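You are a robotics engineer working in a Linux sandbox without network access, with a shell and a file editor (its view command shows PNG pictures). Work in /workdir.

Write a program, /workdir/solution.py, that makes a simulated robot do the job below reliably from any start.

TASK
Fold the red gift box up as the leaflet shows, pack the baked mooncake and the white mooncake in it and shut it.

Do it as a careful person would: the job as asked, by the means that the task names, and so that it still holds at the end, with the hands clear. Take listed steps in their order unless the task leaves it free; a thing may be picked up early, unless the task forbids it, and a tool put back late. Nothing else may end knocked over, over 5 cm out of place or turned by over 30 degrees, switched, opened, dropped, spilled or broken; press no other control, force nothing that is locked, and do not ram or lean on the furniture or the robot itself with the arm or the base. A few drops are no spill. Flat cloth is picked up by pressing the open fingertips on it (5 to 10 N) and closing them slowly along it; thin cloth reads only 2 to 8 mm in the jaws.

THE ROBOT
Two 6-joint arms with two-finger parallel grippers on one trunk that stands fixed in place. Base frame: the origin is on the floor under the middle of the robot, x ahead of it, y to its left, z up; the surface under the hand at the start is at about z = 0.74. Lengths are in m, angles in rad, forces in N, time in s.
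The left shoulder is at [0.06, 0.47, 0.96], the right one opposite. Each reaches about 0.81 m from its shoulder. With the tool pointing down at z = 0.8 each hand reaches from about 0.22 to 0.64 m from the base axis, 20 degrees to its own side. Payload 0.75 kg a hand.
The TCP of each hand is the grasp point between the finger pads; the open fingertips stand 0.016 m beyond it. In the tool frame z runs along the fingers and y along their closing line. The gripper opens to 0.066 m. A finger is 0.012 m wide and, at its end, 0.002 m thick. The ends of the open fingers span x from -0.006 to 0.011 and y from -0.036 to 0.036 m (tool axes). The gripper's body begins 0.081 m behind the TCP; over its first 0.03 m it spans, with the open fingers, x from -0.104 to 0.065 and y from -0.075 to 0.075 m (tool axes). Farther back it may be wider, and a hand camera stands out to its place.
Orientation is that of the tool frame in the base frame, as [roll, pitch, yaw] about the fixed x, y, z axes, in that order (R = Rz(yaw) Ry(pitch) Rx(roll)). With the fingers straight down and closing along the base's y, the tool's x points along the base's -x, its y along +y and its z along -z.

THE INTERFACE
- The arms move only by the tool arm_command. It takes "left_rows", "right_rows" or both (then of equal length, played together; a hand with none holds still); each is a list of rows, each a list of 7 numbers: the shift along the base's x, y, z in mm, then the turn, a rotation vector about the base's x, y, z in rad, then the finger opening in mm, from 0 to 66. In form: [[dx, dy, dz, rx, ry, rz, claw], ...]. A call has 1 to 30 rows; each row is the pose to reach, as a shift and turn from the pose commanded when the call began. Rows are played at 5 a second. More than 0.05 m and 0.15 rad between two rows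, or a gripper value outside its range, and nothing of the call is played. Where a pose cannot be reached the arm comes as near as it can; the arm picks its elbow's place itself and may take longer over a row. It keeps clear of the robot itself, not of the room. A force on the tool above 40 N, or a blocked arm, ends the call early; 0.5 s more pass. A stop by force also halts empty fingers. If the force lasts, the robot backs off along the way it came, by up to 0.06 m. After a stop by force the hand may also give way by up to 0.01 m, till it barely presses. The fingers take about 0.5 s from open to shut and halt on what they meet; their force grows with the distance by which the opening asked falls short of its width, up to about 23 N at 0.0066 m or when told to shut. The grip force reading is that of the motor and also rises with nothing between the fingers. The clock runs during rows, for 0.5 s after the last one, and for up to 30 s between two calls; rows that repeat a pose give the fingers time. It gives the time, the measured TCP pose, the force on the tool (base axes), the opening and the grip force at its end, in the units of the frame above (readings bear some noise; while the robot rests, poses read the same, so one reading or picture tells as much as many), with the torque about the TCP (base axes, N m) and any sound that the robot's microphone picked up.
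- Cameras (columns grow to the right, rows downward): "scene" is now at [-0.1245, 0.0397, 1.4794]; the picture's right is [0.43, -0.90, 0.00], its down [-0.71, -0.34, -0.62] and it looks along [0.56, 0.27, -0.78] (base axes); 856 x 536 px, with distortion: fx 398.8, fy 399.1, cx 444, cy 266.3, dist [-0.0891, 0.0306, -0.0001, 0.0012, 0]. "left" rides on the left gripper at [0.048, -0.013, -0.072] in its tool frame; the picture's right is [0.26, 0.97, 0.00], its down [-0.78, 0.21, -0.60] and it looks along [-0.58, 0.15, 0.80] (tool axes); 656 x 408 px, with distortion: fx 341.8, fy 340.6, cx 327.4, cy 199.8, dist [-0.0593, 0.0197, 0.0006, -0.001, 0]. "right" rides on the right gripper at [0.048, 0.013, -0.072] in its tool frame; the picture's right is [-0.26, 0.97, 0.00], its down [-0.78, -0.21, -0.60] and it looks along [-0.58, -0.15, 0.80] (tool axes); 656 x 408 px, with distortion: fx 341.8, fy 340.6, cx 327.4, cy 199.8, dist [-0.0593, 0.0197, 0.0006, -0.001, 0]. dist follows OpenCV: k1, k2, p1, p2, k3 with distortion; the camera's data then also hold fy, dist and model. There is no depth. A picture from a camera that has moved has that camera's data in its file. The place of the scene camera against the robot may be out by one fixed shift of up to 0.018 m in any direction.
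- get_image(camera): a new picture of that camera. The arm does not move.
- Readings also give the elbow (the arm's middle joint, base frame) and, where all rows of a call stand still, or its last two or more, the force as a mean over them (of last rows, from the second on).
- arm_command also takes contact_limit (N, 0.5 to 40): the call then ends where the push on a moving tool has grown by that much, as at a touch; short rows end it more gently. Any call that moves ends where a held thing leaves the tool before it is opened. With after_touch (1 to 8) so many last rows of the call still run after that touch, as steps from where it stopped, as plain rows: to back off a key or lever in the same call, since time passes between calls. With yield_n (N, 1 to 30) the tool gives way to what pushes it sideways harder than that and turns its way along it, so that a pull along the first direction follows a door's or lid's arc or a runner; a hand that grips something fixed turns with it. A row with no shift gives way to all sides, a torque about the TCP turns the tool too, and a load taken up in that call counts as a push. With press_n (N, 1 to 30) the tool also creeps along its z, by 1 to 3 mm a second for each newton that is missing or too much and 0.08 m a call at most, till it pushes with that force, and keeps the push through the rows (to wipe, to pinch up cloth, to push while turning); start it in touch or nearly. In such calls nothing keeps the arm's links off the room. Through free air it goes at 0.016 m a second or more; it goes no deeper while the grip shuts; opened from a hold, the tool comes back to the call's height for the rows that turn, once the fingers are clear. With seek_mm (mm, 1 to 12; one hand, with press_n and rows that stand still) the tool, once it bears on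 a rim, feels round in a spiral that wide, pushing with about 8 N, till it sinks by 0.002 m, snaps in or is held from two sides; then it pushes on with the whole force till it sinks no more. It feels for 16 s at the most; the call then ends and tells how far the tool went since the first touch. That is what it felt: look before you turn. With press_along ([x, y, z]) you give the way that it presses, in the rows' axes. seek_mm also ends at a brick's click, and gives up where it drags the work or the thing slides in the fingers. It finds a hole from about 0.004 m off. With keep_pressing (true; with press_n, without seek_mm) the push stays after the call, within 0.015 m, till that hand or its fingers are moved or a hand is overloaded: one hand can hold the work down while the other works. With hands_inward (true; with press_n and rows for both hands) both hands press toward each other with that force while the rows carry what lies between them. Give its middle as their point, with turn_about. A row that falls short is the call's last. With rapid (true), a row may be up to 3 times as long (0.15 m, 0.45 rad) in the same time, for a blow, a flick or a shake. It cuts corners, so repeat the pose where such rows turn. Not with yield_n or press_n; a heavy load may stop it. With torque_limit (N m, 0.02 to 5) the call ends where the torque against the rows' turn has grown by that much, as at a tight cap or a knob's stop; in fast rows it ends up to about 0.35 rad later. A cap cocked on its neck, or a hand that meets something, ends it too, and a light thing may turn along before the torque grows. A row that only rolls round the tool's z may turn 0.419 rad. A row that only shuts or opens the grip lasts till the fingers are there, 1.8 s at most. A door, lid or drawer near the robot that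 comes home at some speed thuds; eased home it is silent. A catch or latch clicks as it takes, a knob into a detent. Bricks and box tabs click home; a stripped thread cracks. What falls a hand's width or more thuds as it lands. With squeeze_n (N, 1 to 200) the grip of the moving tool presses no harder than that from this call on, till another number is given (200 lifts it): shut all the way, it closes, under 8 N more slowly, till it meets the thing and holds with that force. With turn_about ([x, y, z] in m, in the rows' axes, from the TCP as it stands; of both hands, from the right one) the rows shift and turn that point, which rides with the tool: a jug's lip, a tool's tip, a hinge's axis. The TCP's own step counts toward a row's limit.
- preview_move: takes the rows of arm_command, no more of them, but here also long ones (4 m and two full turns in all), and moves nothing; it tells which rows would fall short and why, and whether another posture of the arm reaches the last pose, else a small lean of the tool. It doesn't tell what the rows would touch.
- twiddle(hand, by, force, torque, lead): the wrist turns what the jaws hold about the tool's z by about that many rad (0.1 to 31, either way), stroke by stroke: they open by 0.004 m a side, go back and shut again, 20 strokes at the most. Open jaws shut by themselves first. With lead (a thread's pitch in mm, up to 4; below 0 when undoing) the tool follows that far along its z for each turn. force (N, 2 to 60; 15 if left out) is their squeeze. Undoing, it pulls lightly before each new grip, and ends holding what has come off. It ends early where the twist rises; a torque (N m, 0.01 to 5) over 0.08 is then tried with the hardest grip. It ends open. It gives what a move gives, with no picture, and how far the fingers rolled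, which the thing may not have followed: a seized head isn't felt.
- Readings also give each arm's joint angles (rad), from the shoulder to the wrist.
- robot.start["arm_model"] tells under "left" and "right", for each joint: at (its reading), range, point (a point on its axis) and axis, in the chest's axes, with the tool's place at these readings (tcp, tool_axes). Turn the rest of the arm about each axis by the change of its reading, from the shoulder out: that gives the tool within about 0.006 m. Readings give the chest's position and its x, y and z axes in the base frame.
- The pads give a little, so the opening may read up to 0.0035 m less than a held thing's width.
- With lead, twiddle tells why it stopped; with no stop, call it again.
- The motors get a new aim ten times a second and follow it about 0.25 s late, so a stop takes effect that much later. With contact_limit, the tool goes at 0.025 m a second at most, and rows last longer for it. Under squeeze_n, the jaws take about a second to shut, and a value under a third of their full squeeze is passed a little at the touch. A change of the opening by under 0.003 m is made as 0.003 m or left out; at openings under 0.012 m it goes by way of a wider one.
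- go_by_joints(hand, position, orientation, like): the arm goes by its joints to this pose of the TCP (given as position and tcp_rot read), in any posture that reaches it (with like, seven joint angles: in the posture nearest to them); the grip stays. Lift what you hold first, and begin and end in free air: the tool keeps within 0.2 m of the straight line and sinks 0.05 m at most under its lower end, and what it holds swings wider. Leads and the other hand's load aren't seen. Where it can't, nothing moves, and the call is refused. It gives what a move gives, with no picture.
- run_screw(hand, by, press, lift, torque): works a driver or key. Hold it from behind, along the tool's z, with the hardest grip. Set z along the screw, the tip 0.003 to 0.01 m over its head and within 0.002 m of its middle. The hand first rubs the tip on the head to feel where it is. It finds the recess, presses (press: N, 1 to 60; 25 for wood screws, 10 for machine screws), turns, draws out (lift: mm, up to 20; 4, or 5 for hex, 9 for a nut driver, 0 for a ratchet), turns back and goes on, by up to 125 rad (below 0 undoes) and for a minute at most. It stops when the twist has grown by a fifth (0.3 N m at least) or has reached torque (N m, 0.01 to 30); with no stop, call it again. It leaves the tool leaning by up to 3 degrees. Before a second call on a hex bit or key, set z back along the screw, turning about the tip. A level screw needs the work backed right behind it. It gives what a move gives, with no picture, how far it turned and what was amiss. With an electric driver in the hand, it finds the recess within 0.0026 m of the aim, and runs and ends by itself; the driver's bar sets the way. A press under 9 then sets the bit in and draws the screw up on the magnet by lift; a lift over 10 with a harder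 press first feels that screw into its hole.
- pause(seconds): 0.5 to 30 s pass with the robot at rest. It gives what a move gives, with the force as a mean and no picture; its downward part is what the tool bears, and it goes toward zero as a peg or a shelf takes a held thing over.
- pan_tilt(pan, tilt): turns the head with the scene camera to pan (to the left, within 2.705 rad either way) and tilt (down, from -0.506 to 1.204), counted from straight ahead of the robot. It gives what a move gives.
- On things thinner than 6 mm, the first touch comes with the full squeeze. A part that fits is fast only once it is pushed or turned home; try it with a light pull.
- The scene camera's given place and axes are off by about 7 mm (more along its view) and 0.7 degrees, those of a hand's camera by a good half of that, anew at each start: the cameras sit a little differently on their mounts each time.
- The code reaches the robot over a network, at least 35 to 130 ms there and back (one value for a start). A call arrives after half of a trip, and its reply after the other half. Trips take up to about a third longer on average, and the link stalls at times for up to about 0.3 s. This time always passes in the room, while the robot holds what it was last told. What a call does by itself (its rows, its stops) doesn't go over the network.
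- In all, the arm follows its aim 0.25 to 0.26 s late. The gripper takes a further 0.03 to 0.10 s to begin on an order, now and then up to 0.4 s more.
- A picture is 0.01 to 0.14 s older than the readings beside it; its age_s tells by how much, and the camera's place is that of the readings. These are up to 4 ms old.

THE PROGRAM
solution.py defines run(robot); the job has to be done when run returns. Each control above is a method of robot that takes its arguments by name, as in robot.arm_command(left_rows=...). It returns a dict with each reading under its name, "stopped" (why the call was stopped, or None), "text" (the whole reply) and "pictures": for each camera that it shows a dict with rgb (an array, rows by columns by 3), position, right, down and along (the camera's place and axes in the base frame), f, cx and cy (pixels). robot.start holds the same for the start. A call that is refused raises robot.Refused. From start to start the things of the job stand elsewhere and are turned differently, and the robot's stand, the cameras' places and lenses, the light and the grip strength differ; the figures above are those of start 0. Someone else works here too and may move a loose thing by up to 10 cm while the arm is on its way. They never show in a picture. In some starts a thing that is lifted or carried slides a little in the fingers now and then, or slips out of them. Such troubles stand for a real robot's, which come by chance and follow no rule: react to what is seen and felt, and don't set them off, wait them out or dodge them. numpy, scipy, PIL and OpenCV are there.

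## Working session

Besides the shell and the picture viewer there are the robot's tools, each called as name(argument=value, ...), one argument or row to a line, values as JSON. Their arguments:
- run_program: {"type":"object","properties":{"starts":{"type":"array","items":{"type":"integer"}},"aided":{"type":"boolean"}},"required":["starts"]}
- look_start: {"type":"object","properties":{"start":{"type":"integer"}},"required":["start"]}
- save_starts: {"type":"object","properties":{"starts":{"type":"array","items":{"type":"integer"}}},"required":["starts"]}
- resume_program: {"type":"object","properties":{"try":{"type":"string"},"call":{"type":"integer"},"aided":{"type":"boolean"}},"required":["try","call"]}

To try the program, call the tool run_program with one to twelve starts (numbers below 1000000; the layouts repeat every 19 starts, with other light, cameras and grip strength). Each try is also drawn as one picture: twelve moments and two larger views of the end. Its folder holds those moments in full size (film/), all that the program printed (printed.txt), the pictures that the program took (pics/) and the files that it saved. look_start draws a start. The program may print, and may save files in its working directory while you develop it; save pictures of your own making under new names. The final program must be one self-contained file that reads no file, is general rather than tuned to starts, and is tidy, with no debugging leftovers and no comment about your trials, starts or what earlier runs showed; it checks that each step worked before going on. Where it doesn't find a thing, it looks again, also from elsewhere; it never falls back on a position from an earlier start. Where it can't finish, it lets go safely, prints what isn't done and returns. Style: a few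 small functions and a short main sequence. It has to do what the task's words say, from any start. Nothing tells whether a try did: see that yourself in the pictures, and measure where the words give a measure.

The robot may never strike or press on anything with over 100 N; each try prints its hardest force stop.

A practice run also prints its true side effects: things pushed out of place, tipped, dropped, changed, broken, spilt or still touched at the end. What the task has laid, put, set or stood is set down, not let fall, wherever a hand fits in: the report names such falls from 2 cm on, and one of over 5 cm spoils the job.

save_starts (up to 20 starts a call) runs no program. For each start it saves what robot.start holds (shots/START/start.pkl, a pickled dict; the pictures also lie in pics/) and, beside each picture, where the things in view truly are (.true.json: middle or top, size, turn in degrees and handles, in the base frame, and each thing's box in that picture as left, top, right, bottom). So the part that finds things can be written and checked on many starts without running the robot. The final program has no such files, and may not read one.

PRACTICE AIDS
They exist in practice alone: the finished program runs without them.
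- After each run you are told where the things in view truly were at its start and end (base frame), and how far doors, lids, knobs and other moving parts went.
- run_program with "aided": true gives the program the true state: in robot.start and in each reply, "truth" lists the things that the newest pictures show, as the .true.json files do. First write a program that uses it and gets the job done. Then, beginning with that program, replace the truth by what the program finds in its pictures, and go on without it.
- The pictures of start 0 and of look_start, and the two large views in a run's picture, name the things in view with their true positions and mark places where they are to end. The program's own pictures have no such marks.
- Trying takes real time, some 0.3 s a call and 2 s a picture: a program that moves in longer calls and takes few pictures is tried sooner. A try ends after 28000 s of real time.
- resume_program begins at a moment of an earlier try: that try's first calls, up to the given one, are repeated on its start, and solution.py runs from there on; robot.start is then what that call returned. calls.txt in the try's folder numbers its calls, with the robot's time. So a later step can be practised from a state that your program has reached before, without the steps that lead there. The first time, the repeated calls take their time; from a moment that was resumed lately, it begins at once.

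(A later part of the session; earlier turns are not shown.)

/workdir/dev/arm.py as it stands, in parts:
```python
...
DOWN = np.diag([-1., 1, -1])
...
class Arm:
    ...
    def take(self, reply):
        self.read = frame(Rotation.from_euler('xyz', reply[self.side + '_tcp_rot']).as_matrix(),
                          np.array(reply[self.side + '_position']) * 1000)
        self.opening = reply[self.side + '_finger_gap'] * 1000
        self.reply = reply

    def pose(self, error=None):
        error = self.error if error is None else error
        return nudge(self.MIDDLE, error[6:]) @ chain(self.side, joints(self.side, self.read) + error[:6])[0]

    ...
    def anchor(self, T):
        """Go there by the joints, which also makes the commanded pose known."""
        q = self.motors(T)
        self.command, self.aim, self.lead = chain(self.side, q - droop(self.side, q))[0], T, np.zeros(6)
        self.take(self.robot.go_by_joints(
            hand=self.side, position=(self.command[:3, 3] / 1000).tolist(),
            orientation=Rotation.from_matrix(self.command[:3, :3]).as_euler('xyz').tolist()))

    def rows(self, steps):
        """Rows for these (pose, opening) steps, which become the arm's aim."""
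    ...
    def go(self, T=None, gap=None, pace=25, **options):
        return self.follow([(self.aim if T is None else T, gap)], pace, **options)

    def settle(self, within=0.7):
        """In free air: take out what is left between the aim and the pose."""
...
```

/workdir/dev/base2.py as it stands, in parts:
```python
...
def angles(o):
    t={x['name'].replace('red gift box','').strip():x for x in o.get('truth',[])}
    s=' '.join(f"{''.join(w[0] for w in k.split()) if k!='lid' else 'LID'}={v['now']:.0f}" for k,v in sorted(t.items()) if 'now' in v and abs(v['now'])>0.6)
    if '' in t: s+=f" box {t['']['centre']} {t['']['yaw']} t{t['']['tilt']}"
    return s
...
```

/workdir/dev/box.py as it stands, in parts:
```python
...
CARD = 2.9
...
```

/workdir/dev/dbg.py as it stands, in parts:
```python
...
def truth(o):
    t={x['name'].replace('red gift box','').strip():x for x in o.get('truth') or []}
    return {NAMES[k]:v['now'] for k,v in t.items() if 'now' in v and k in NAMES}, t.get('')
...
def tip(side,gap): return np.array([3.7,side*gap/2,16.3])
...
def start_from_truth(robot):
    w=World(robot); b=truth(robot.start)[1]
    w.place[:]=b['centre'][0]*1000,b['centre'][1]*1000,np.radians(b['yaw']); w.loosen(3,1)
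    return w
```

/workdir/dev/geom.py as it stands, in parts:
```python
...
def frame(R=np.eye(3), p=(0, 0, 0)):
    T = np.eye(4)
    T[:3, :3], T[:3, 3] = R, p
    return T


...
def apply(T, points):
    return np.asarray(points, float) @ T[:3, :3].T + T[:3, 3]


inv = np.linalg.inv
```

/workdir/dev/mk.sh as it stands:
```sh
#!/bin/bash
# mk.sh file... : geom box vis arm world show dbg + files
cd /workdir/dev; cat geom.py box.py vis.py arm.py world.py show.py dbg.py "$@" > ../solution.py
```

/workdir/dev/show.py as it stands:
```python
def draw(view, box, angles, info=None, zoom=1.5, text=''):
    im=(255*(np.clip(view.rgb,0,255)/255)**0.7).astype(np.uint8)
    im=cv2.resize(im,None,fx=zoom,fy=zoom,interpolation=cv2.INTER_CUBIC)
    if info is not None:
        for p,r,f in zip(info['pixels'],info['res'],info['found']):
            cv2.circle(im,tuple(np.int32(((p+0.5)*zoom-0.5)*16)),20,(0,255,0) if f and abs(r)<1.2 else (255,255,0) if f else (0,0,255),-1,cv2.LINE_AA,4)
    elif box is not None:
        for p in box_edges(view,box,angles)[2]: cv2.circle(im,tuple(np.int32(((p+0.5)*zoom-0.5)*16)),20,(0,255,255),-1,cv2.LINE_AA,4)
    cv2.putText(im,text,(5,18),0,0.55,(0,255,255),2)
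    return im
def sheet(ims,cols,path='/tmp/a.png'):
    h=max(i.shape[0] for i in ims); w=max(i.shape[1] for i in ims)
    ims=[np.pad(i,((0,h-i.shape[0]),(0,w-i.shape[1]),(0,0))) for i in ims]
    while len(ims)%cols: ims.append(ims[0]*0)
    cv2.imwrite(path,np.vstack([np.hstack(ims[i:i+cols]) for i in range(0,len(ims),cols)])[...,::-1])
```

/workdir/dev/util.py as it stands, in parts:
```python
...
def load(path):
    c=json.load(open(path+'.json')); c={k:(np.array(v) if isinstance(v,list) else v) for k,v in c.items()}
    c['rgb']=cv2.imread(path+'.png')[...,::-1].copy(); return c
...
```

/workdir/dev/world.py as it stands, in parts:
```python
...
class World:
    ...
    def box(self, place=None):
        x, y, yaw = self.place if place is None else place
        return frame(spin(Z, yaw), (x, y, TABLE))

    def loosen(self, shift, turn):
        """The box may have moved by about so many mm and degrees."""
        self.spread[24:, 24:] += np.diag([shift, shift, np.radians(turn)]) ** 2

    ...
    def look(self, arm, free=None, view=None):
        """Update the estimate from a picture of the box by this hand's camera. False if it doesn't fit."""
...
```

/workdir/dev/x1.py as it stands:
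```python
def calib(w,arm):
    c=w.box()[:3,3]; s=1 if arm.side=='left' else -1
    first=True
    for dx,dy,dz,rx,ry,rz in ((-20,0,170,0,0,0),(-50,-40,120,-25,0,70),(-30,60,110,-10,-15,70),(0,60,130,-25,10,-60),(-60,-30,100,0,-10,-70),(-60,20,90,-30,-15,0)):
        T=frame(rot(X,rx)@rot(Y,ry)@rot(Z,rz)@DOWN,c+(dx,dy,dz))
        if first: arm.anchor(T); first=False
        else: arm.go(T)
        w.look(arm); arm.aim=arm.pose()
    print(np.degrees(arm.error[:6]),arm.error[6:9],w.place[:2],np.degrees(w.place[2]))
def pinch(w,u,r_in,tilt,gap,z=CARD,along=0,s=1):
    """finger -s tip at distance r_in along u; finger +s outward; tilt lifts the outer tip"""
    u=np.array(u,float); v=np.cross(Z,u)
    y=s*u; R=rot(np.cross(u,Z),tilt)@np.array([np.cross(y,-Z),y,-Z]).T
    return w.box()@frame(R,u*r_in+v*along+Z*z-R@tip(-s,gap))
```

View /workdir/start0/pics/000_scene.png

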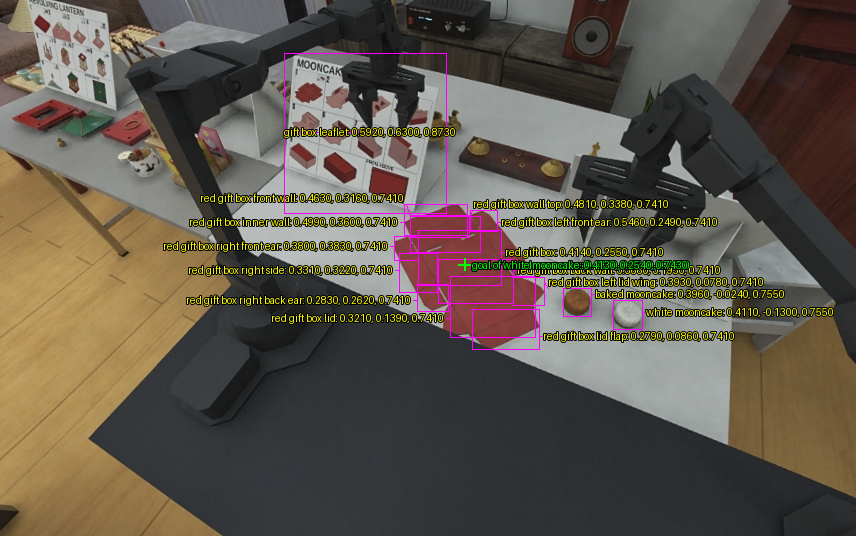

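```bash
cd /workdir; ls runs/015_start15 runs/015_start15/pics runs/013_start16; cat runs/015_start15/printed.txt | tail -40; cat runs/013_start16/printed.txt | tail -40; cat dev/trueposes.json; cat shots/0/pics/*scene*.true.json 2>/dev/null | head -c 5000
```

```text
runs/013_start16:
calls.txt
film
film.png
pics
printed.txt
solution.py

runs/015_start15:
calls.txt
film
film.png
look001.jpg
look002.jpg
look003.jpg
look004.jpg
look005.jpg
look006.jpg
look007.jpg
look008.jpg
look009.jpg
pics
printed.txt
solution.py
w.pkl

runs/015_start15/pics:
000_left.json
000_left.png
000_right.json
000_right.png
000_scene.json
000_scene.png
003_left.json
003_left.png
006_left.json
006_left.png
008_left.json
008_left.png
011_left.json
011_left.png
013_left.json
013_left.png
016_left.json
016_left.png
018_left.json
018_left.png
020_left.json
020_left.png
033_left.json
033_left.png
041_left.json
041_left.png
042_scene.json
042_scene.png
look 1 l n 346 share 1.00 step [-8.1 -4.1 -2.7] [-3.4 -2.4 -0.5] 
look 2 l n 268 share 0.98 step [-0.5  0.5 -0.8] [-0.1 -0.2 -0. ] 
look 3 l n 225 share 0.97 step [-0.3  0.7 -0.4] [ 0.  -0.  -0.1] 
look 4 l n 277 share 1.00 step [ 0.8 -0.3 -0.6] [-0.1  0.  -0. ] 
look 5 l n 176 share 1.01 step [-0.4  0.5  0.2] [ 0.1  0.  -0. ] 
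look 6 l n 309 share 0.97 step [ 0.6  0.2 -0.6] [-0.1  0.1  0.2] 
[ 0.5 -0.4  0.5 -1.4  3.7 -0.5] [12.7 -1.6 -0.3] [419.7 168.3] -73.59892178403828
look 7 l n 167 share 0.95 step [-0.  -0.1  0.4] [-0.1 -0.  -0.1] 
look 8 l n 138 share 0.99 step [-0.2  0.4  0.4] [-0.1 -0.  -0. ] 
hover l tips [-136.8   -0.1    6.4] [-70.7  -0.3   8.4] err [-0.7 -0.2  0.5] gap 66.1/66.0 g 0.0 F [ 4.4 -2.7 -3.6]  |  box [422. 168. 741.] -74.0 t0
z4 l tips [-136.6   -0.6    1.6] [-70.5  -1.    3.6] err [-0.5 -0.8 -0.4] gap 66.1/66.0 g 0.0 F [-0.3  0.1  2.4]  |  box [422. 168. 741.] -74.0 t0
z2 l tips [-136.8   -0.4    0.7] [-70.8  -0.6   2.7] err [-0.8 -0.5  0.7] gap 66.1/66.0 g 0.0 F [-0.6  1.2  3.1]  |  box [422. 168. 741.] -74.0 t0
z0 l tips [-136.5   -0.2    0.4] [-70.7  -0.5   2.5] err [-0.6 -0.3  2.5] gap 65.8/66.0 g 0.0 F [-1.5  1.2  5.6]  |  box [422. 168. 741.] -74.0 t0
z-2 l tips [-136.3   -0.1    0.3] [-70.8  -0.3   2.4] err [-0.5 -0.2  4.4] gap 65.5/66.0 g 0.2 F [-3.9  1.9 12.7]  |  box [422. 168. 741.] -74.0 t0
close l tips [-130.9    0.7    0.2] [-70.1   0.7   2.5] err [-0.6  0.6  4.3] gap 60.9/60.0 g 3.1 F [-6.8  5.8 12.6]  |  box [423. 167. 741.] -73.0 t0
look 9 l n 113 share 0.98 step [-1.1  1.3  1.6] [ 0.   0.1 -0.2] 
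t3 l tips [-129.6   -0.3    5.4] [-69.1  -0.2   2.6] err [ 0.5 -0.3  4.5] gap 60.6/60.0 g 3.2 F [-5.8  5.4  9.9]  | side-=6 box [425. 166. 741.] -73.0 t0
t8 l tips [-127.8    0.6   10.8] [-68.    0.7   3. ] err [1.5 0.6 4.8] gap 60.3/59.9 g 1.5 F [-6.5  5.3  8.9]  | side-=12 box [426. 166. 741.] -73.0 t0
t15 l tips [-125.     0.9   18.2] [-67.4   1.2   3.3] err [2.4 0.9 5.1] gap 59.4/59.5 g 0.2 F [-3.5  4.4  7.4]  |  box [427. 165. 741.] -73.0 t0
t25 l tips [-121.2    1.4   28.4] [-67.3   1.7   3.9] err [2.2 1.4 5.9] gap 59.2/58.7 g 0.2 F [-4.7  5.1  8.3]  |  box [427. 165. 741.] -73.0 t0
t35 l tips [-115.5    1.6   37.6] [-67.    1.9   4.2] err [2.2 1.6 6.5] gap 58.9/57.5 g 0.1 F [-4.1  4.9  8.6]  |  box [427. 165. 741.] -73.0 t0
t42 l tips [-109.7    1.5   41. ] [-68.    1.8   4.5] err [2.  1.4 6.1] gap 55.4/56.4 g 0.2 F [-4.5  4.8  7.9]  |  box [426. 166. 741.] -73.0 t0
open l tips [-116.8    1.6   48.1] [-67.9   1.8   4.7] err [2.1 1.5 6.5] gap 65.3/66.0 g 0.1 F [ 4.3 -4.6  3.2]  |  box [426. 166. 741.] -73.0 t0
away l tips [-99.   -0.9  66.3] [-50.2  -0.6  22.2] err [-0.  -0.8  2.2] gap 65.8/66.0 g 0.0 F [-5.6  6.9  0.8]  |  box [426. 166. 741.] -73.0 t0
away l tips [-115.8    0.    70.9] [-50.    0.2  70.6] err [0.1 0.1 0.7] gap 65.8/66.0 g 0.0 F [ 5.1 -3.8 -1. ]  |  box [426. 166. 741.] -73.0 t0
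 box [426. 166. 741.] -73.0 t0
3 8 [0.4259 0.0769 0.7935] [-8.5, -14.5, 1.9] None fw=8 iw=7 wt=8 box [0.444, 0.208, 0.741] -12.0 t0
5 8 [0.4277 0.0811 0.803 ] [-6.7, -13.4, 2.4] None fw=11 iw=10 wt=11 box [0.445, 0.208, 0.741] -11.0 t0
7 8 [0.4278 0.0811 0.803 ] [-6.9, -13.5, 1.9] None fw=11 iw=10 wt=11 box [0.445, 0.208, 0.741] -11.0 t0
8 8 [0.4281 0.0815 0.8045] [-4.5, -11.6, 1.4] None fw=12 iw=10 wt=11 box [0.445, 0.208, 0.741] -11.0 t0
10 8 [0.4286 0.0813 0.8041] [2.7, -2.5, 2.1] None fw=11 iw=10 wt=11 box [0.445, 0.208, 0.741] -11.0 t0
10 6 [0.4288 0.082  0.8044] [-3.6, -11.3, 1.7] None fw=11 iw=11 wt=12 box [0.445, 0.209, 0.741] -11.0 t0
10 4 [0.4283 0.081  0.8008] [-1.1, -7.1, 0.8] None fw=9 iw=11 wt=12 box [0.445, 0.209, 0.741] -11.0 t0
10 2 [0.4285 0.083  0.8061] [-5.8, -11.7, 2.0] None fw=10 iw=12 wt=13 box [0.445, 0.209, 0.741] -11.0 t0
10 0 [0.4288 0.083  0.8042] [4.9, 0.9, 2.7] None fw=9 iw=13 wt=14 box [0.446, 0.209, 0.741] -11.0 t0
10 -2 [0.429  0.0833 0.8042] [-3.9, -10.6, 1.6] None fw=9 iw=13 wt=14 box [0.446, 0.209, 0.741] -11.0 t0
-20 0 [0.4066 0.0783 0.7991] [8.7, 13.7, -2.5] None  box [0.446, 0.209, 0.741] -11.0 t0
-30 0 [0.4013 0.0498 0.8012] [6.8, 10.5, -2.3] None  box [0.446, 0.209, 0.741] -11.0 t0
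-40 0 [0.3928 0.0104 0.8042] [5.9, 7.9, -2.8] None  box [0.446, 0.209, 0.741] -11.0 t0
-30 40 [ 0.3889 -0.0164  0.8456] [5.1, 6.8, -2.8] None  box [0.446, 0.209, 0.741] -11.0 t0
 box [0.446, 0.209, 0.741] -11.0 t0
 box [0.446, 0.209, 0.741] -11.0 t0
 box [0.446, 0.209, 0.741] -11.0 t0
[[0.4143968809805379, 0.25521748199116856, 2.46464753089865], [0.43812771293201136, 0.27782108264878264, -1.7661754026247882], [0.36989116773550923, 0.329538598790545, 0.9796362257084665], [0.4289914290834563, 0.22693120103077444, -1.7758138395747558], [0.48764744223971, 0.29741412449828647, -1.3423887458817096], [0.35292369594866685, 0.33832113871024694, -1.604984592676455], [0.3955498827569322, 0.2608409206978396, 1.3666857394756822], [0.46860128640610293, 0.3548710592814513, -1.8417680203976197], [0.42721749594153513, 0.28998226085670104, -1.0811317868892316], [0.40920429715775514, 0.2220855405171209, 1.483611034120044], [0.43977809221617076, 0.23230153103593332, -1.5760003152555067], [0.38344025460549686, 0.24433637666876962, 2.5074557455925994], [0.42877498543687065, 0.2888805328746388, -1.0609396695544624], [0.5687929783317497, 0.34736513641624606, 1.235802475352524], [0.40034646651361694, 0.2524566713280977, -1.475525111406388], [0.4216402407805779, 0.1679551921993349, -1.285493462729446], [0.4410592019876647, 0.20549185657549696, -0.21317323206184421], [0.41496862291849207, 0.2457382241263429, 2.7207443297443654], [0.5005108138784597, 0.2835833968169379, -1.2894250326395735]]{"time_s": 0.0, "things": [{"name": "red gift box", "centre": [0.414, 0.255, 0.741], "size": [0.163, 0.103, 0.003], "yaw": 141.0, "tilt": 0, "foot_top_z": [0.74, 0.743], "box": [418, 230, 501, 285]}, {"name": "baked mooncake", "centre": [0.396, -0.024, 0.755], "size": [0.055, 0.055, 0.031], "yaw": 17.0, "tilt":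 0, "foot_top_z": [0.74, 0.771], "box": [563, 288, 591, 316]}, {"name": "red gift box inside", "top": [0.413, 0.254, 0.743], "size": [0.136, 0.066], "yaw": 141.0}, {"name": "white mooncake", "centre": [0.411, -0.13, 0.755], "size": [0.055, 0.055, 0.031], "yaw": -55.0, "tilt": 0, "foot_top_z": [0.74, 0.771], "box": [613, 300, 642, 329]}, {"name": "red gift box right front ear", "centre": [0.38, 0.383, 0.741], "handles": [[0.397, 0.398, 0.741]], "moves": "turns", "axis": [0.78, -0.63, 0.0], "pivot": [0.361, 0.36, 0.741], "now": -0.0, "shut_open": [90.0, 0.0], "box": [394, 236, 418, 260]}, {"name": "red gift box inner wall", "centre": [0.499, 0.36, 0.741], "handles": [[0.509, 0.374, 0.741]], "moves": "turns", "axis": [0.78, -0.63, 0.0], "pivot": [0.483, 0.341, 0.741], "now": -0.0, "shut_open": [90.0, 0.0], "box": [404, 204, 467, 235]}, {"name": "red gift box wall top", "centre": [0.481, 0.338, 0.741], "moves": "turns", "axis": [0.78, -0.63, 0.0], "pivot": [0.479, 0.335, 0.741], "now": -0.0, "shut_open": [90.0, 0.0], "box": [410, 215, 469, 237]}, {"name": "red gift box front wall", "centre": [0.463, 0.316, 0.741], "moves": "turns", "axis": [0.78, -0.63, 0.0], "pivot": [0.447, 0.296, 0.741], "now": -0.0, "shut_open": [90.0, 0.0], "box": [410, 216, 480, 252]}, {"name": "red gift box right side", "centre": [0.331, 0.322, 0.741], "moves": "turns", "axis": [0.63, 0.78, 0.0], "pivot": [0.351, 0.306, 0.741], "now": -0.0, "shut_open": [90.0, 0.0], "box": [399, 253, 437, 292]}, {"name": "red gift box lid flap", "centre": [0.279, 0.086, 0.741], "handles": [[0.27, 0.076, 0.741]], "moves": "turns", "axis": [-0.78, 0.63, 0.0], "pivot": [0.292, 0.103, 0.741], "now": -0.0, "shut_open": [90.0, 0.0], "box": [472, 309, 539, 349]}, {"name": "gift box leaflet", "centre": [0.592, 0.63, 0.873], "size":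 [0.42, 0.193, 0.265], "yaw": -90.0, "tilt": 0, "foot_top_z": [0.74, 1.005], "box": [284, 53, 446, 213]}, {"name": "red gift box left lid wing", "centre": [0.393, 0.078, 0.741], "handles": [[0.399, 0.057, 0.741]], "moves": "turns", "axis": [-0.63, -0.78, 0.0], "pivot": [0.381, 0.091, 0.741], "now": 0.0, "shut_open": [90.0, 0.0], "box": [513, 277, 544, 305]}, {"name": "red gift box lid", "centre": [0.321, 0.139, 0.741], "moves": "turns", "axis": [-0.78, 0.63, 0.0], "pivot": [0.35, 0.175, 0.741], "now": -0.0, "shut_open": [90.0, 0.0], "box": [450, 276, 535, 337]}, {"name": "red gift box left front ear", "centre": [0.546, 0.249, 0.741], "handles": [[0.553, 0.273, 0.741]], "moves": "turns", "axis": [0.78, -0.63, 0.0], "pivot": [0.529, 0.225, 0.741], "now": -0.0, "shut_open": [90.0, 0.0], "box": [470, 210, 497, 231]}, {"name": "red gift box right back ear", "centre": [0.283, 0.262, 0.741], "handles": [[0.272, 0.243, 0.741]], "moves": "turns", "axis": [-0.78, 0.63, 0.0], "pivot": [0.3, 0.285, 0.741], "now": 0.0, "shut_open": [90.0, 0.0], "box": [417, 284, 448, 311]}, {"name": "red gift box back wall", "centre": [0.366, 0.195, 0.741], "moves": "turns", "axis": [-0.78, 0.63, 0.0], "pivot": [0.382, 0.215, 0.741], "now": -0.0, "shut_open": [90.0, 0.0], "box": [438, 259, 513, 303]}]}
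```

```bash
cd /workdir; ls shots/15/pics; python3 - <<'E'
import cv2,glob,numpy as np
ims=[]
for s in range(19):
    im=cv2.imread(glob.glob(f'shots/{s}/pics/*scene.png')[0]); im=im[60:460,220:760]; im=cv2.resize(im,None,fx=0.72,fy=0.72,interpolation=cv2.INTER_AREA)
    im=(255*(im/255)**0.8).astype(np.uint8)
    cv2.putText(im,str(s),(5,25),0,0.9,(0,255,255),2); ims.append(im)
ims.append(ims[0]*0)
cv2.imwrite('/tmp/a.png',np.vstack([np.hstack(ims[i:i+5]) for i in range(0,20,5)]))
E
```

```text
000_left.json
000_left.png
000_left.true.json
000_right.json
000_right.png
000_right.true.json
000_scene.json
000_scene.png
000_scene.true.json
```

View /tmp/a.png

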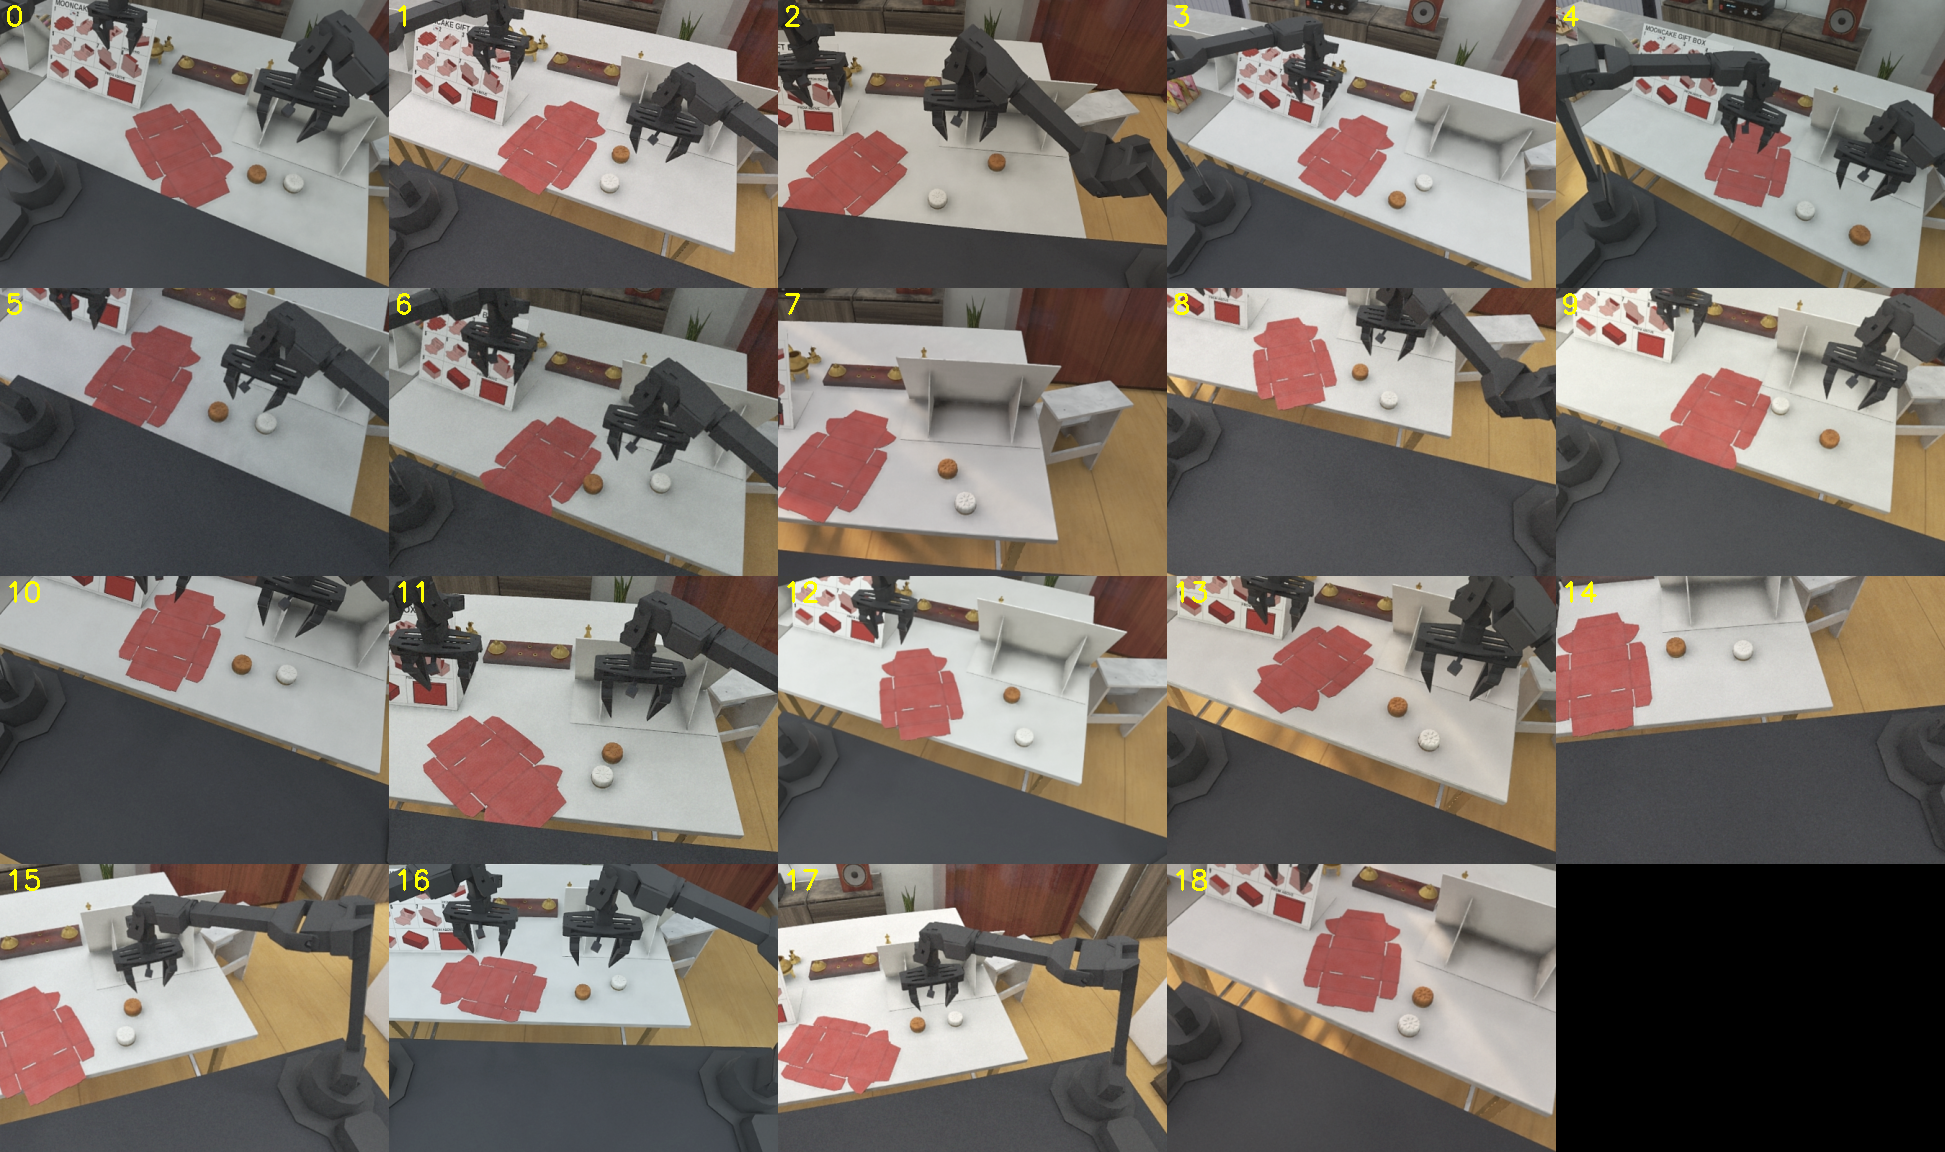

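```bash
cd /workdir; cat > dev/e11.py <<'E'
def run(robot):
    w=start_from_truth(robot); a=w.left
    w.right.anchor(frame(DOWN,(300,-300,950)))
    global DEBUG
    DEBUG=lambda *a:None
    calib(w,a)
    u=(-1,0,0); s=1
    t0=-np.degrees((CARD-0.6)/66)
    def st():
        T=inv(w.box())@a.pose(); p=apply(T,tip(1,a.opening));q=apply(T,tip(-1,a.opening)); A,b=truth(a.reply)
        return '(in %.1f %.1f out %.1f %.1f g%.1f %.1f b%.0f|%.1f)'%(-q[0],q[2],-p[0],p[2],a.opening,a.reply['left_gripper_force'],(np.array(b['centre'])*1000-w.box()[:3,3])@w.box()[:3,0],A.get('side-',-9))
    def send(steps,**o):
        a.take(robot.arm_command(left_rows=a.rows(steps),**o))
    for depth,sq,step,top in ((-3,4,4,44),(-3,2.5,4,44),(-6,6,4,44),(-3,4,7,42),(-3,4,2,24)):
        a.go(pinch(w,u,69,t0,66,60,s=s),66,squeeze_n=200); w.loosen(5,2); w.look(a,{'side-':10}); print('seen',round(w.angles['side-'],1))
        if truth(a.reply)[0].get('side-',0)>5: break
        a.go(pinch(w,u,69,t0,66,10,s=s),pace=10); w.look(a); a.settle()
        a.go(pinch(w,u,69,t0,66,depth,s=s),pace=3); line=st()
        send([(pinch(w,u,69,t0,63,depth,s=s),0)],squeeze_n=sq); line+=st()
        g=a.opening
        send([(pinch(w,u,69,t,g-4*(t/45)**2,depth,s=s),0) for t in np.arange(step,top+1,step)]); line+='\n  '+st()
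        a.take(robot.pause(seconds=1)); line+=st()
        print(line)
        a.gap=a.opening
        a.go(None,66); a.go(frame(p=(0,0,50))@a.aim); print('up',st())
E
dev/mk.sh x1.py e11.py
```

```text
(no output)
```

run_program(
  starts=[15],
  aided=true,
)

```text
start 15: the program ran to its end; ended at 102 s after 71 calls; force stops 0; side effects: none; picture: runs/021_start15/film.png
truly, at the start (base frame, m): red gift box middle [0.422, 0.168, 0.741], turned -74.0 degrees; baked mooncake middle [0.483, -0.116, 0.755], turned 177.0 degrees; red gift box inside top [0.423, 0.168, 0.743], turned -74.0 degrees; white mooncake middle [0.385, -0.075, 0.755], turned 59.0 degrees; red gift box right front ear middle [0.377, 0.043, 0.741], turned to -0.0 degrees (shut 90.0, open 0.0); red gift box left side middle [0.391, 0.271, 0.741], turned to -0.0 degrees (shut 90.0, open 0.0); red gift box left front ear middle [0.317, 0.249, 0.741], turned to -0.0 degrees (shut 90.0, open 0.0); red gift box left back ear middle [0.465, 0.292, 0.741], turned to 0.0 degrees (shut 90.0, open 0.0); red gift box right side middle [0.452, 0.065, 0.741], turned to -0.0 degrees (shut 90.0, open 0.0); red gift box front wall middle [0.347, 0.146, 0.741], turned to -0.0 degrees (shut 90.0, open 0.0); red gift box back wall middle [0.496, 0.19, 0.741], turned to -0.0 degrees (shut 90.0, open 0.0); red gift box wall top middle [0.32, 0.138, 0.741], turned to -0.0 degrees (shut 90.0, open 0.0); red gift box left lid wing middle [0.54, 0.301, 0.741], turned to 0.0 degrees (shut 90.0, open 0.0); red gift box inner wall middle [0.292, 0.13, 0.741], turned to -0.0 degrees (shut 90.0, open 0.0); red gift box right back ear middle [0.525, 0.087, 0.741], turned to 0.0 degrees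 (shut 90.0, open 0.0); red gift box lid middle [0.565, 0.21, 0.741], turned to -0.0 degrees (shut 90.0, open 0.0)
truly, at the end (base frame, m): red gift box middle [0.452, 0.111, 0.742], turned -72.0 degrees; baked mooncake middle [0.483, -0.116, 0.755], turned 177.0 degrees; red gift box inside top [0.454, 0.111, 0.743], turned -72.0 degrees; white mooncake middle [0.385, -0.075, 0.755], turned 59.0 degrees; red gift box left side middle [0.419, 0.213, 0.742], turned to -0.0 degrees (shut 90.0, open 0.0); red gift box left front ear middle [0.346, 0.189, 0.742], turned to 1.3 degrees (shut 90.0, open 0.0); red gift box left back ear middle [0.492, 0.236, 0.742], turned to 0.7 degrees (shut 90.0, open 0.0); red gift box left lid wing middle [0.568, 0.247, 0.742], turned to 0.4 degrees (shut 90.0, open 0.0); red gift box front wall middle [0.378, 0.087, 0.742], turned to 0.0 degrees (shut 90.0, open 0.0); red gift box back wall middle [0.526, 0.134, 0.742], turned to -0.0 degrees (shut 90.0, open 0.0); red gift box wall top middle [0.351, 0.078, 0.742], turned to 0.3 degrees (shut 90.0, open 0.0); red gift box inner wall middle [0.324, 0.07, 0.742], turned to 0.3 degrees (shut 90.0, open 0.0); red gift box lid middle [0.594, 0.156, 0.742], turned to 0.0 degrees (shut 90.0, open 0.0); red gift box right side middle [0.485, 0.009, 0.742], turned to 0.6 degrees (shut 90.0, open 0.0); red gift box lid flap middle [0.658, 0.177, 0.742], turned to 0.2 degrees (shut 90.0, open 0.0); red gift box right front ear middle [0.411, -0.015, 0.742], turned to 0.0 degrees (shut 90.0, open 0.0)
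truly, parts that move: red gift box right front ear turns from 90 (shut) to 0 (open) degrees: -0 at the start, -0.5 to 0.3 on the way, 0 at the end; red gift box left side turns from 90 (shut) to 0 (open) degrees: -0 at the start, -3 to 1.3 on the way, -0 at the end; red gift box left front ear turns from 90 (shut) to 0 (open) degrees: -0 at the start, -0 to 1.5 on the way, 1.3 at the end; red gift box left back ear turns from 90 (shut) to 0 (open) degrees: 0 at the start, 0 to 0.9 on the way, 0.7 at the end; red gift box right side turns from 90 (shut) to 0 (open) degrees: -0 at the start, -0.1 to 0.7 on the way, 0.6 at the end; red gift box front wall turns from 90 (shut) to 0 (open) degrees: -0 at the start, -0.1 to 0.6 on the way, 0 at the end; red gift box back wall turns from 90 (shut) to 0 (open) degrees: -0 at the start, -0.6 to 0.2 on the way, -0 at the end; red gift box wall top turns from 90 (shut) to 0 (open) degrees: -0 at the start, -0.5 to 0.3 on the way, 0.3 at the end
[ 0.5 -0.5  0.5 -1.4  3.8 -0.6] [12.7 -1.4 -0.8] [419.7 168.3] -73.55145960631056
seen -2.2
(in 69.3 2.3 out 135.1 -0.5 g65.8 0.1 b2|0.1)(in 69.0 2.2 out 129.2 -0.2 g60.3 3.7 b4|0.1)
  (in 77.3 6.9 out 98.3 26.9 g29.0 0.1 b-0|0.1)(in 87.1 17.8 out 87.1 17.8 g0.0 6.4 b-0|0.1)
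up (in 65.9 41.8 out 113.3 87.9 g66.1 0.2 b7|0.6)
seen -2.2
(in 68.0 2.3 out 133.7 -0.4 g65.8 0.1 b21|0.2)(in 69.4 2.6 out 125.3 0.3 g56.0 0.0 b20|0.0)
  (in 82.9 12.3 out 92.5 21.4 g13.3 0.0 b14|0.0)(in 86.3 16.0 out 86.3 16.0 g0.0 14.0 b14|0.0)
up (in 64.0 42.6 out 111.4 88.3 g65.8 0.1 b24|-2.9)
seen -2.2
(in 69.0 2.1 out 133.9 -0.5 g65.0 0.2 b50|-0.0)(in 71.3 2.4 out 108.6 0.1 g37.4 1.7 b47|-0.0)
  (in 80.2 6.9 out 80.2 6.9 g0.0 0.0 b41|0.0)(in 79.8 7.3 out 79.8 7.3 g0.0 0.0 b41|0.0)
up (in 57.1 31.3 out 104.4 77.1 g65.8 0.1 b61|-2.7)
seen -2.2
(in 68.0 2.4 out 134.0 -0.5 g66.1 0.3 b60|0.1)(in 70.5 2.4 out 119.7 -0.1 g49.3 0.5 b58|-0.1)
  (in 80.8 6.2 out 94.8 18.8 g18.8 0.0 b52|-0.0)(in 86.6 12.0 out 86.6 12.0 g0.0 21.5 b52|-0.0)
up (in 63.4 37.0 out 112.2 81.1 g65.8 0.0 b65|-0.0)
seen -2.2
(in 67.8 2.1 out 133.6 -0.6 g65.8 0.4 b66|-0.0)(in 69.3 1.9 out 131.6 -0.6 g62.3 2.4 b64|-0.1)
  (in 89.8 5.1 out 106.8 12.7 g18.6 0.2 b56|-0.1)(in 96.4 8.4 out 96.4 8.4 g0.0 22.3 b56|-0.1)
up (in 68.2 43.3 out 128.5 70.4 g66.1 0.1 b64|-0.0)
```

View /workdir/runs/021_start15/film.png

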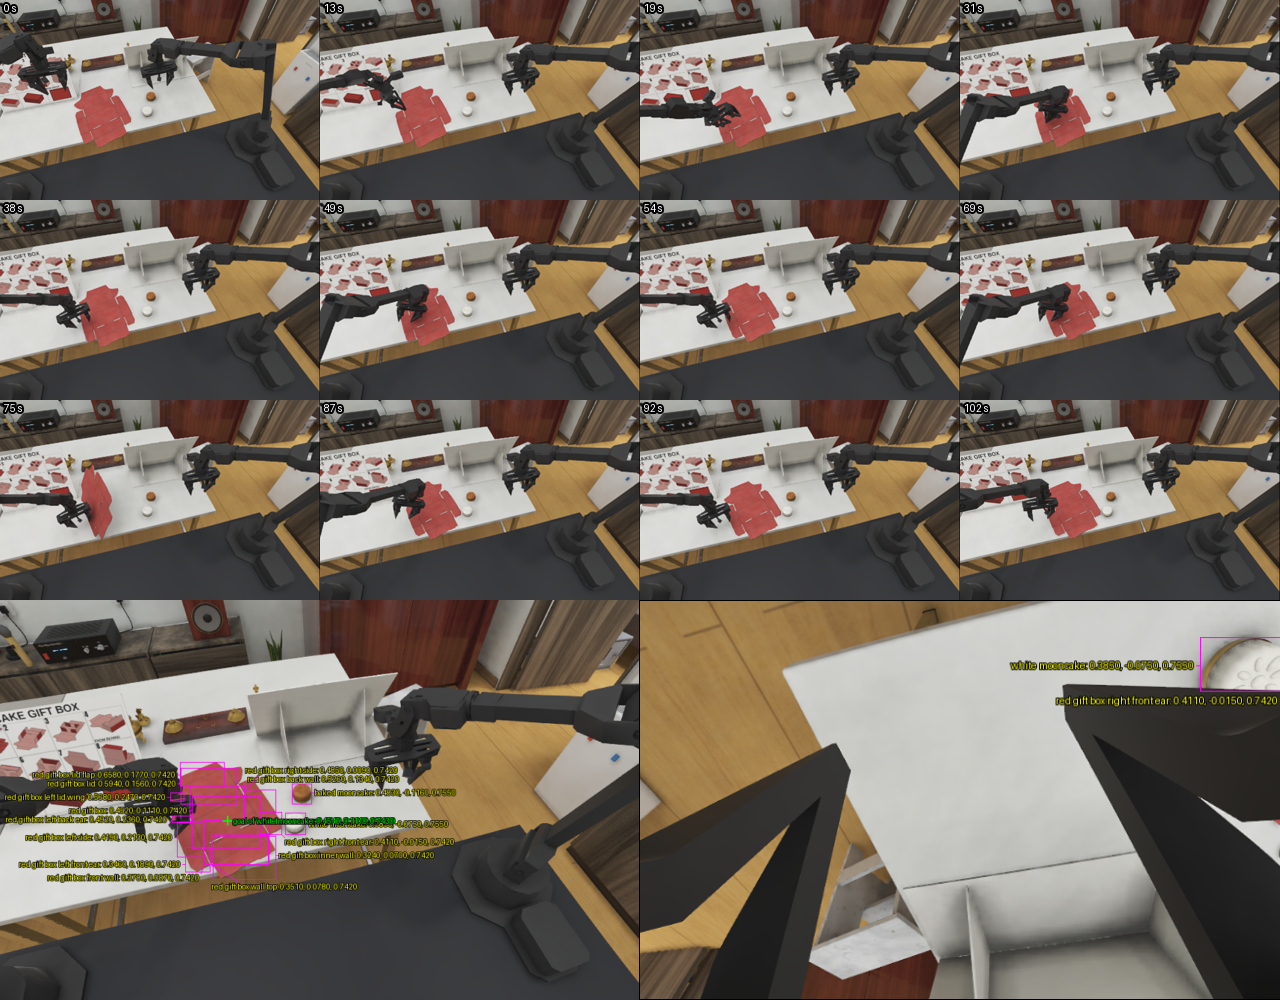

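```bash
cd /workdir; sed -n 18,75p runs/021_start15/calls.txt | cut -c1-150; ls runs/021_start15/pics | grep png
```

```text
18 24.8 s arm_command
19 26.1 s arm_command
20 29.0 s arm_command
21 30.6 s pause
22 32.0 s arm_command
23 33.2 s arm_command
24 35.5 s arm_command
25 35.6 s get_image
26 37.6 s arm_command
27 37.6 s get_image
28 38.7 s arm_command
29 39.5 s arm_command
30 40.3 s arm_command
31 41.9 s arm_command
32 42.8 s arm_command
33 45.6 s arm_command
34 47.2 s pause
35 48.6 s arm_command
36 49.8 s arm_command
37 52.0 s arm_command
38 52.1 s get_image
39 54.0 s arm_command
40 54.1 s get_image
41 55.1 s arm_command
42 56.9 s arm_command
43 59.1 s arm_command
44 61.9 s arm_command
45 63.4 s pause
46 69.4 s arm_command
47 70.6 s arm_command
48 72.8 s arm_command
49 72.9 s get_image
50 74.9 s arm_command
51 75.0 s get_image
52 75.9 s arm_command
53 76.7 s arm_command
54 77.5 s arm_command
55 79.1 s arm_command
56 80.5 s arm_command
57 82.4 s arm_command
58 84.0 s pause
59 85.5 s arm_command
60 86.7 s arm_command
61 88.8 s arm_command
62 88.9 s get_image
63 90.9 s arm_command
64 91.0 s get_image
65 91.9 s arm_command
66 93.5 s arm_command
67 94.8 s arm_command
68 98.0 s arm_command
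69 99.6 s pause
70 101.0 s arm_command
71 102.2 s arm_command
000_left.png
000_right.png
000_scene.png
003_left.png
006_left.png
008_left.png
011_left.png
013_left.png
016_left.png
018_left.png
020_left.png
030_left.png
033_left.png
046_left.png
049_left.png
060_left.png
063_left.png
076_left.png
078_left.png
```

```bash
cd /workdir; ls runs/021_start15/film; python3 - <<'E'
import cv2,glob,numpy as np
f=sorted(glob.glob('runs/021_start15/film/*'))
a=cv2.imread([x for x in f if '75' in x or '08' in x.split('/')[-1][:2]][0]); print(a.shape)
ims=[cv2.imread(f'runs/021_start15/pics/{n}_left.png') for n in ('030','046','049','060','063','076')]
g=np.vstack([np.hstack(ims[:3]),np.hstack(ims[3:])]); g=cv2.resize(g,None,fx=0.6,fy=0.6,interpolation=cv2.INTER_AREA)
a=np.pad(a,((0,0),(0,max(0,g.shape[1]-a.shape[1])),(0,0)))[:,:g.shape[1]]
cv2.imwrite('/tmp/a.png',np.vstack([a,g]))
E
```

```text
00_0s.png
01_13s.png
02_19s.png
03_31s.png
04_38s.png
05_49s.png
06_54s.png
07_69s.png
08_75s.png
09_87s.png
10_92s.png
11_102s.png
(400, 640, 3)
```

View /tmp/a.png

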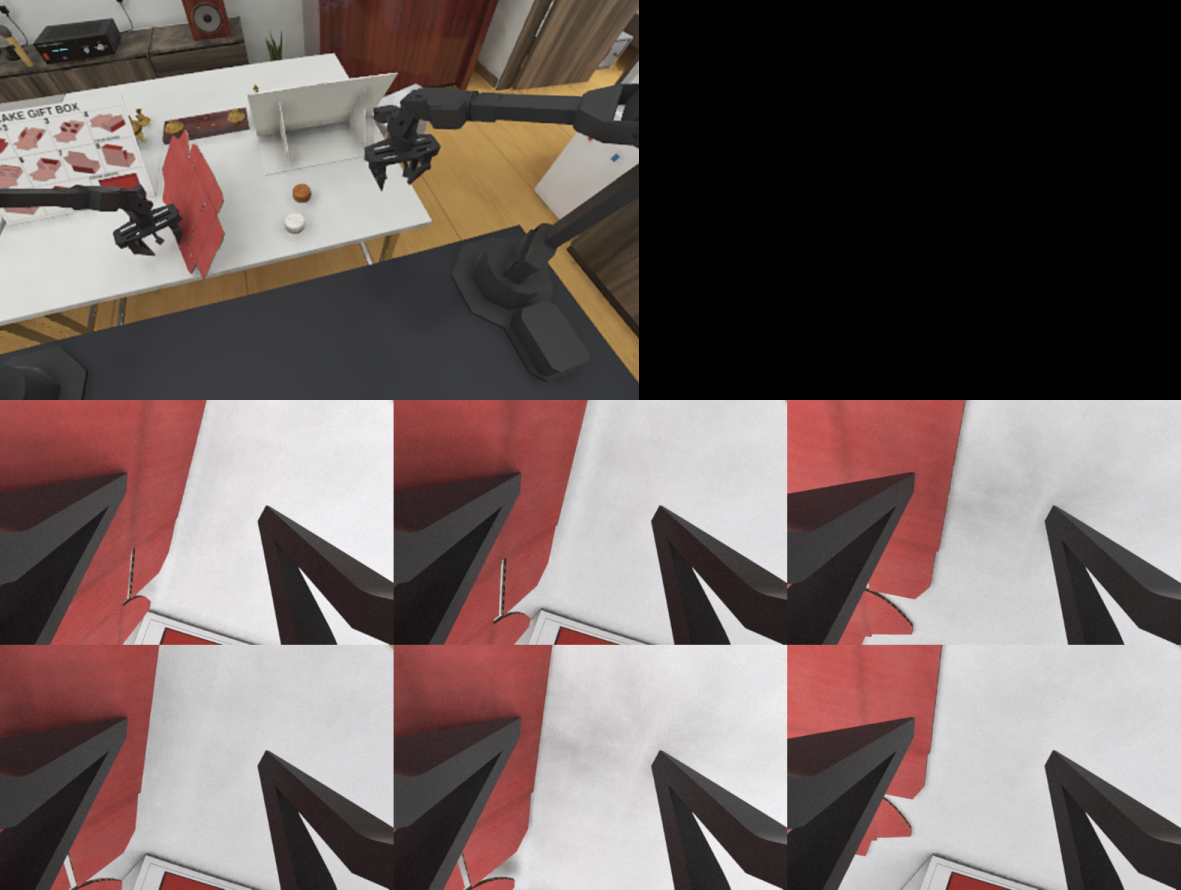

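```bash
cd /workdir; python3 - <<'E'
import cv2,glob,numpy as np
f=sorted(glob.glob('runs/021_start15/film/*'))
ims=[]
for x in f[3:]:
    a=cv2.imread(x)[100:320,60:320]; a=cv2.resize(a,None,fx=2,fy=2,interpolation=cv2.INTER_CUBIC); a=(255*(a/255)**0.7).astype(np.uint8); cv2.putText(a,x.split('/')[-1],(5,20),0,0.7,(0,255,255),2); ims.append(a)
cv2.imwrite('/tmp/a.png',np.vstack([np.hstack(ims[i:i+3]) for i in (0,3,6)]))
E
tail -12 runs/021_start15/printed.txt | cut -c1-100; python3 -c "
import json
for n in ('030','033','046','049','060','063','076','078'): print(n,{k:v for k,v in json.load(open(f'/workdir/runs/021_start15/pics/{n}_left.json')).items() if k in('position','time_s','age_s')})"
```

```text
seen -2.2
(in 69.0 2.1 out 133.9 -0.5 g65.0 0.2 b50|-0.0)(in 71.3 2.4 out 108.6 0.1 g37.4 1.7 b47|-0.0)
  (in 80.2 6.9 out 80.2 6.9 g0.0 0.0 b41|0.0)(in 79.8 7.3 out 79.8 7.3 g0.0 0.0 b41|0.0)
up (in 57.1 31.3 out 104.4 77.1 g65.8 0.1 b61|-2.7)
seen -2.2
(in 68.0 2.4 out 134.0 -0.5 g66.1 0.3 b60|0.1)(in 70.5 2.4 out 119.7 -0.1 g49.3 0.5 b58|-0.1)
  (in 80.8 6.2 out 94.8 18.8 g18.8 0.0 b52|-0.0)(in 86.6 12.0 out 86.6 12.0 g0.0 21.5 b52|-0.0)
up (in 63.4 37.0 out 112.2 81.1 g65.8 0.0 b65|-0.0)
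seen -2.2
(in 67.8 2.1 out 133.6 -0.6 g65.8 0.4 b66|-0.0)(in 69.3 1.9 out 131.6 -0.6 g62.3 2.4 b64|-0.1)
  (in 89.8 5.1 out 106.8 12.7 g18.6 0.2 b56|-0.1)(in 96.4 8.4 out 96.4 8.4 g0.0 22.3 b56|-0.1)
up (in 68.2 43.3 out 128.5 70.4 g66.1 0.1 b64|-0.0)
030 {'position': [0.3464, 0.2396, 0.8849], 'age_s': 0.034}
033 {'position': [0.3464, 0.2419, 0.835], 'age_s': 0.033}
046 {'position': [0.3475, 0.238, 0.8867], 'age_s': 0.036}
049 {'position': [0.3463, 0.2391, 0.8364], 'age_s': 0.019}
060 {'position': [0.3462, 0.2388, 0.8856], 'age_s': 0.044}
063 {'position': [0.3462, 0.2379, 0.8383], 'age_s': 0.044}
076 {'position': [0.3462, 0.2402, 0.8849], 'age_s': 0.038}
078 {'position': [0.3454, 0.2405, 0.8339], 'age_s': 0.037}
```

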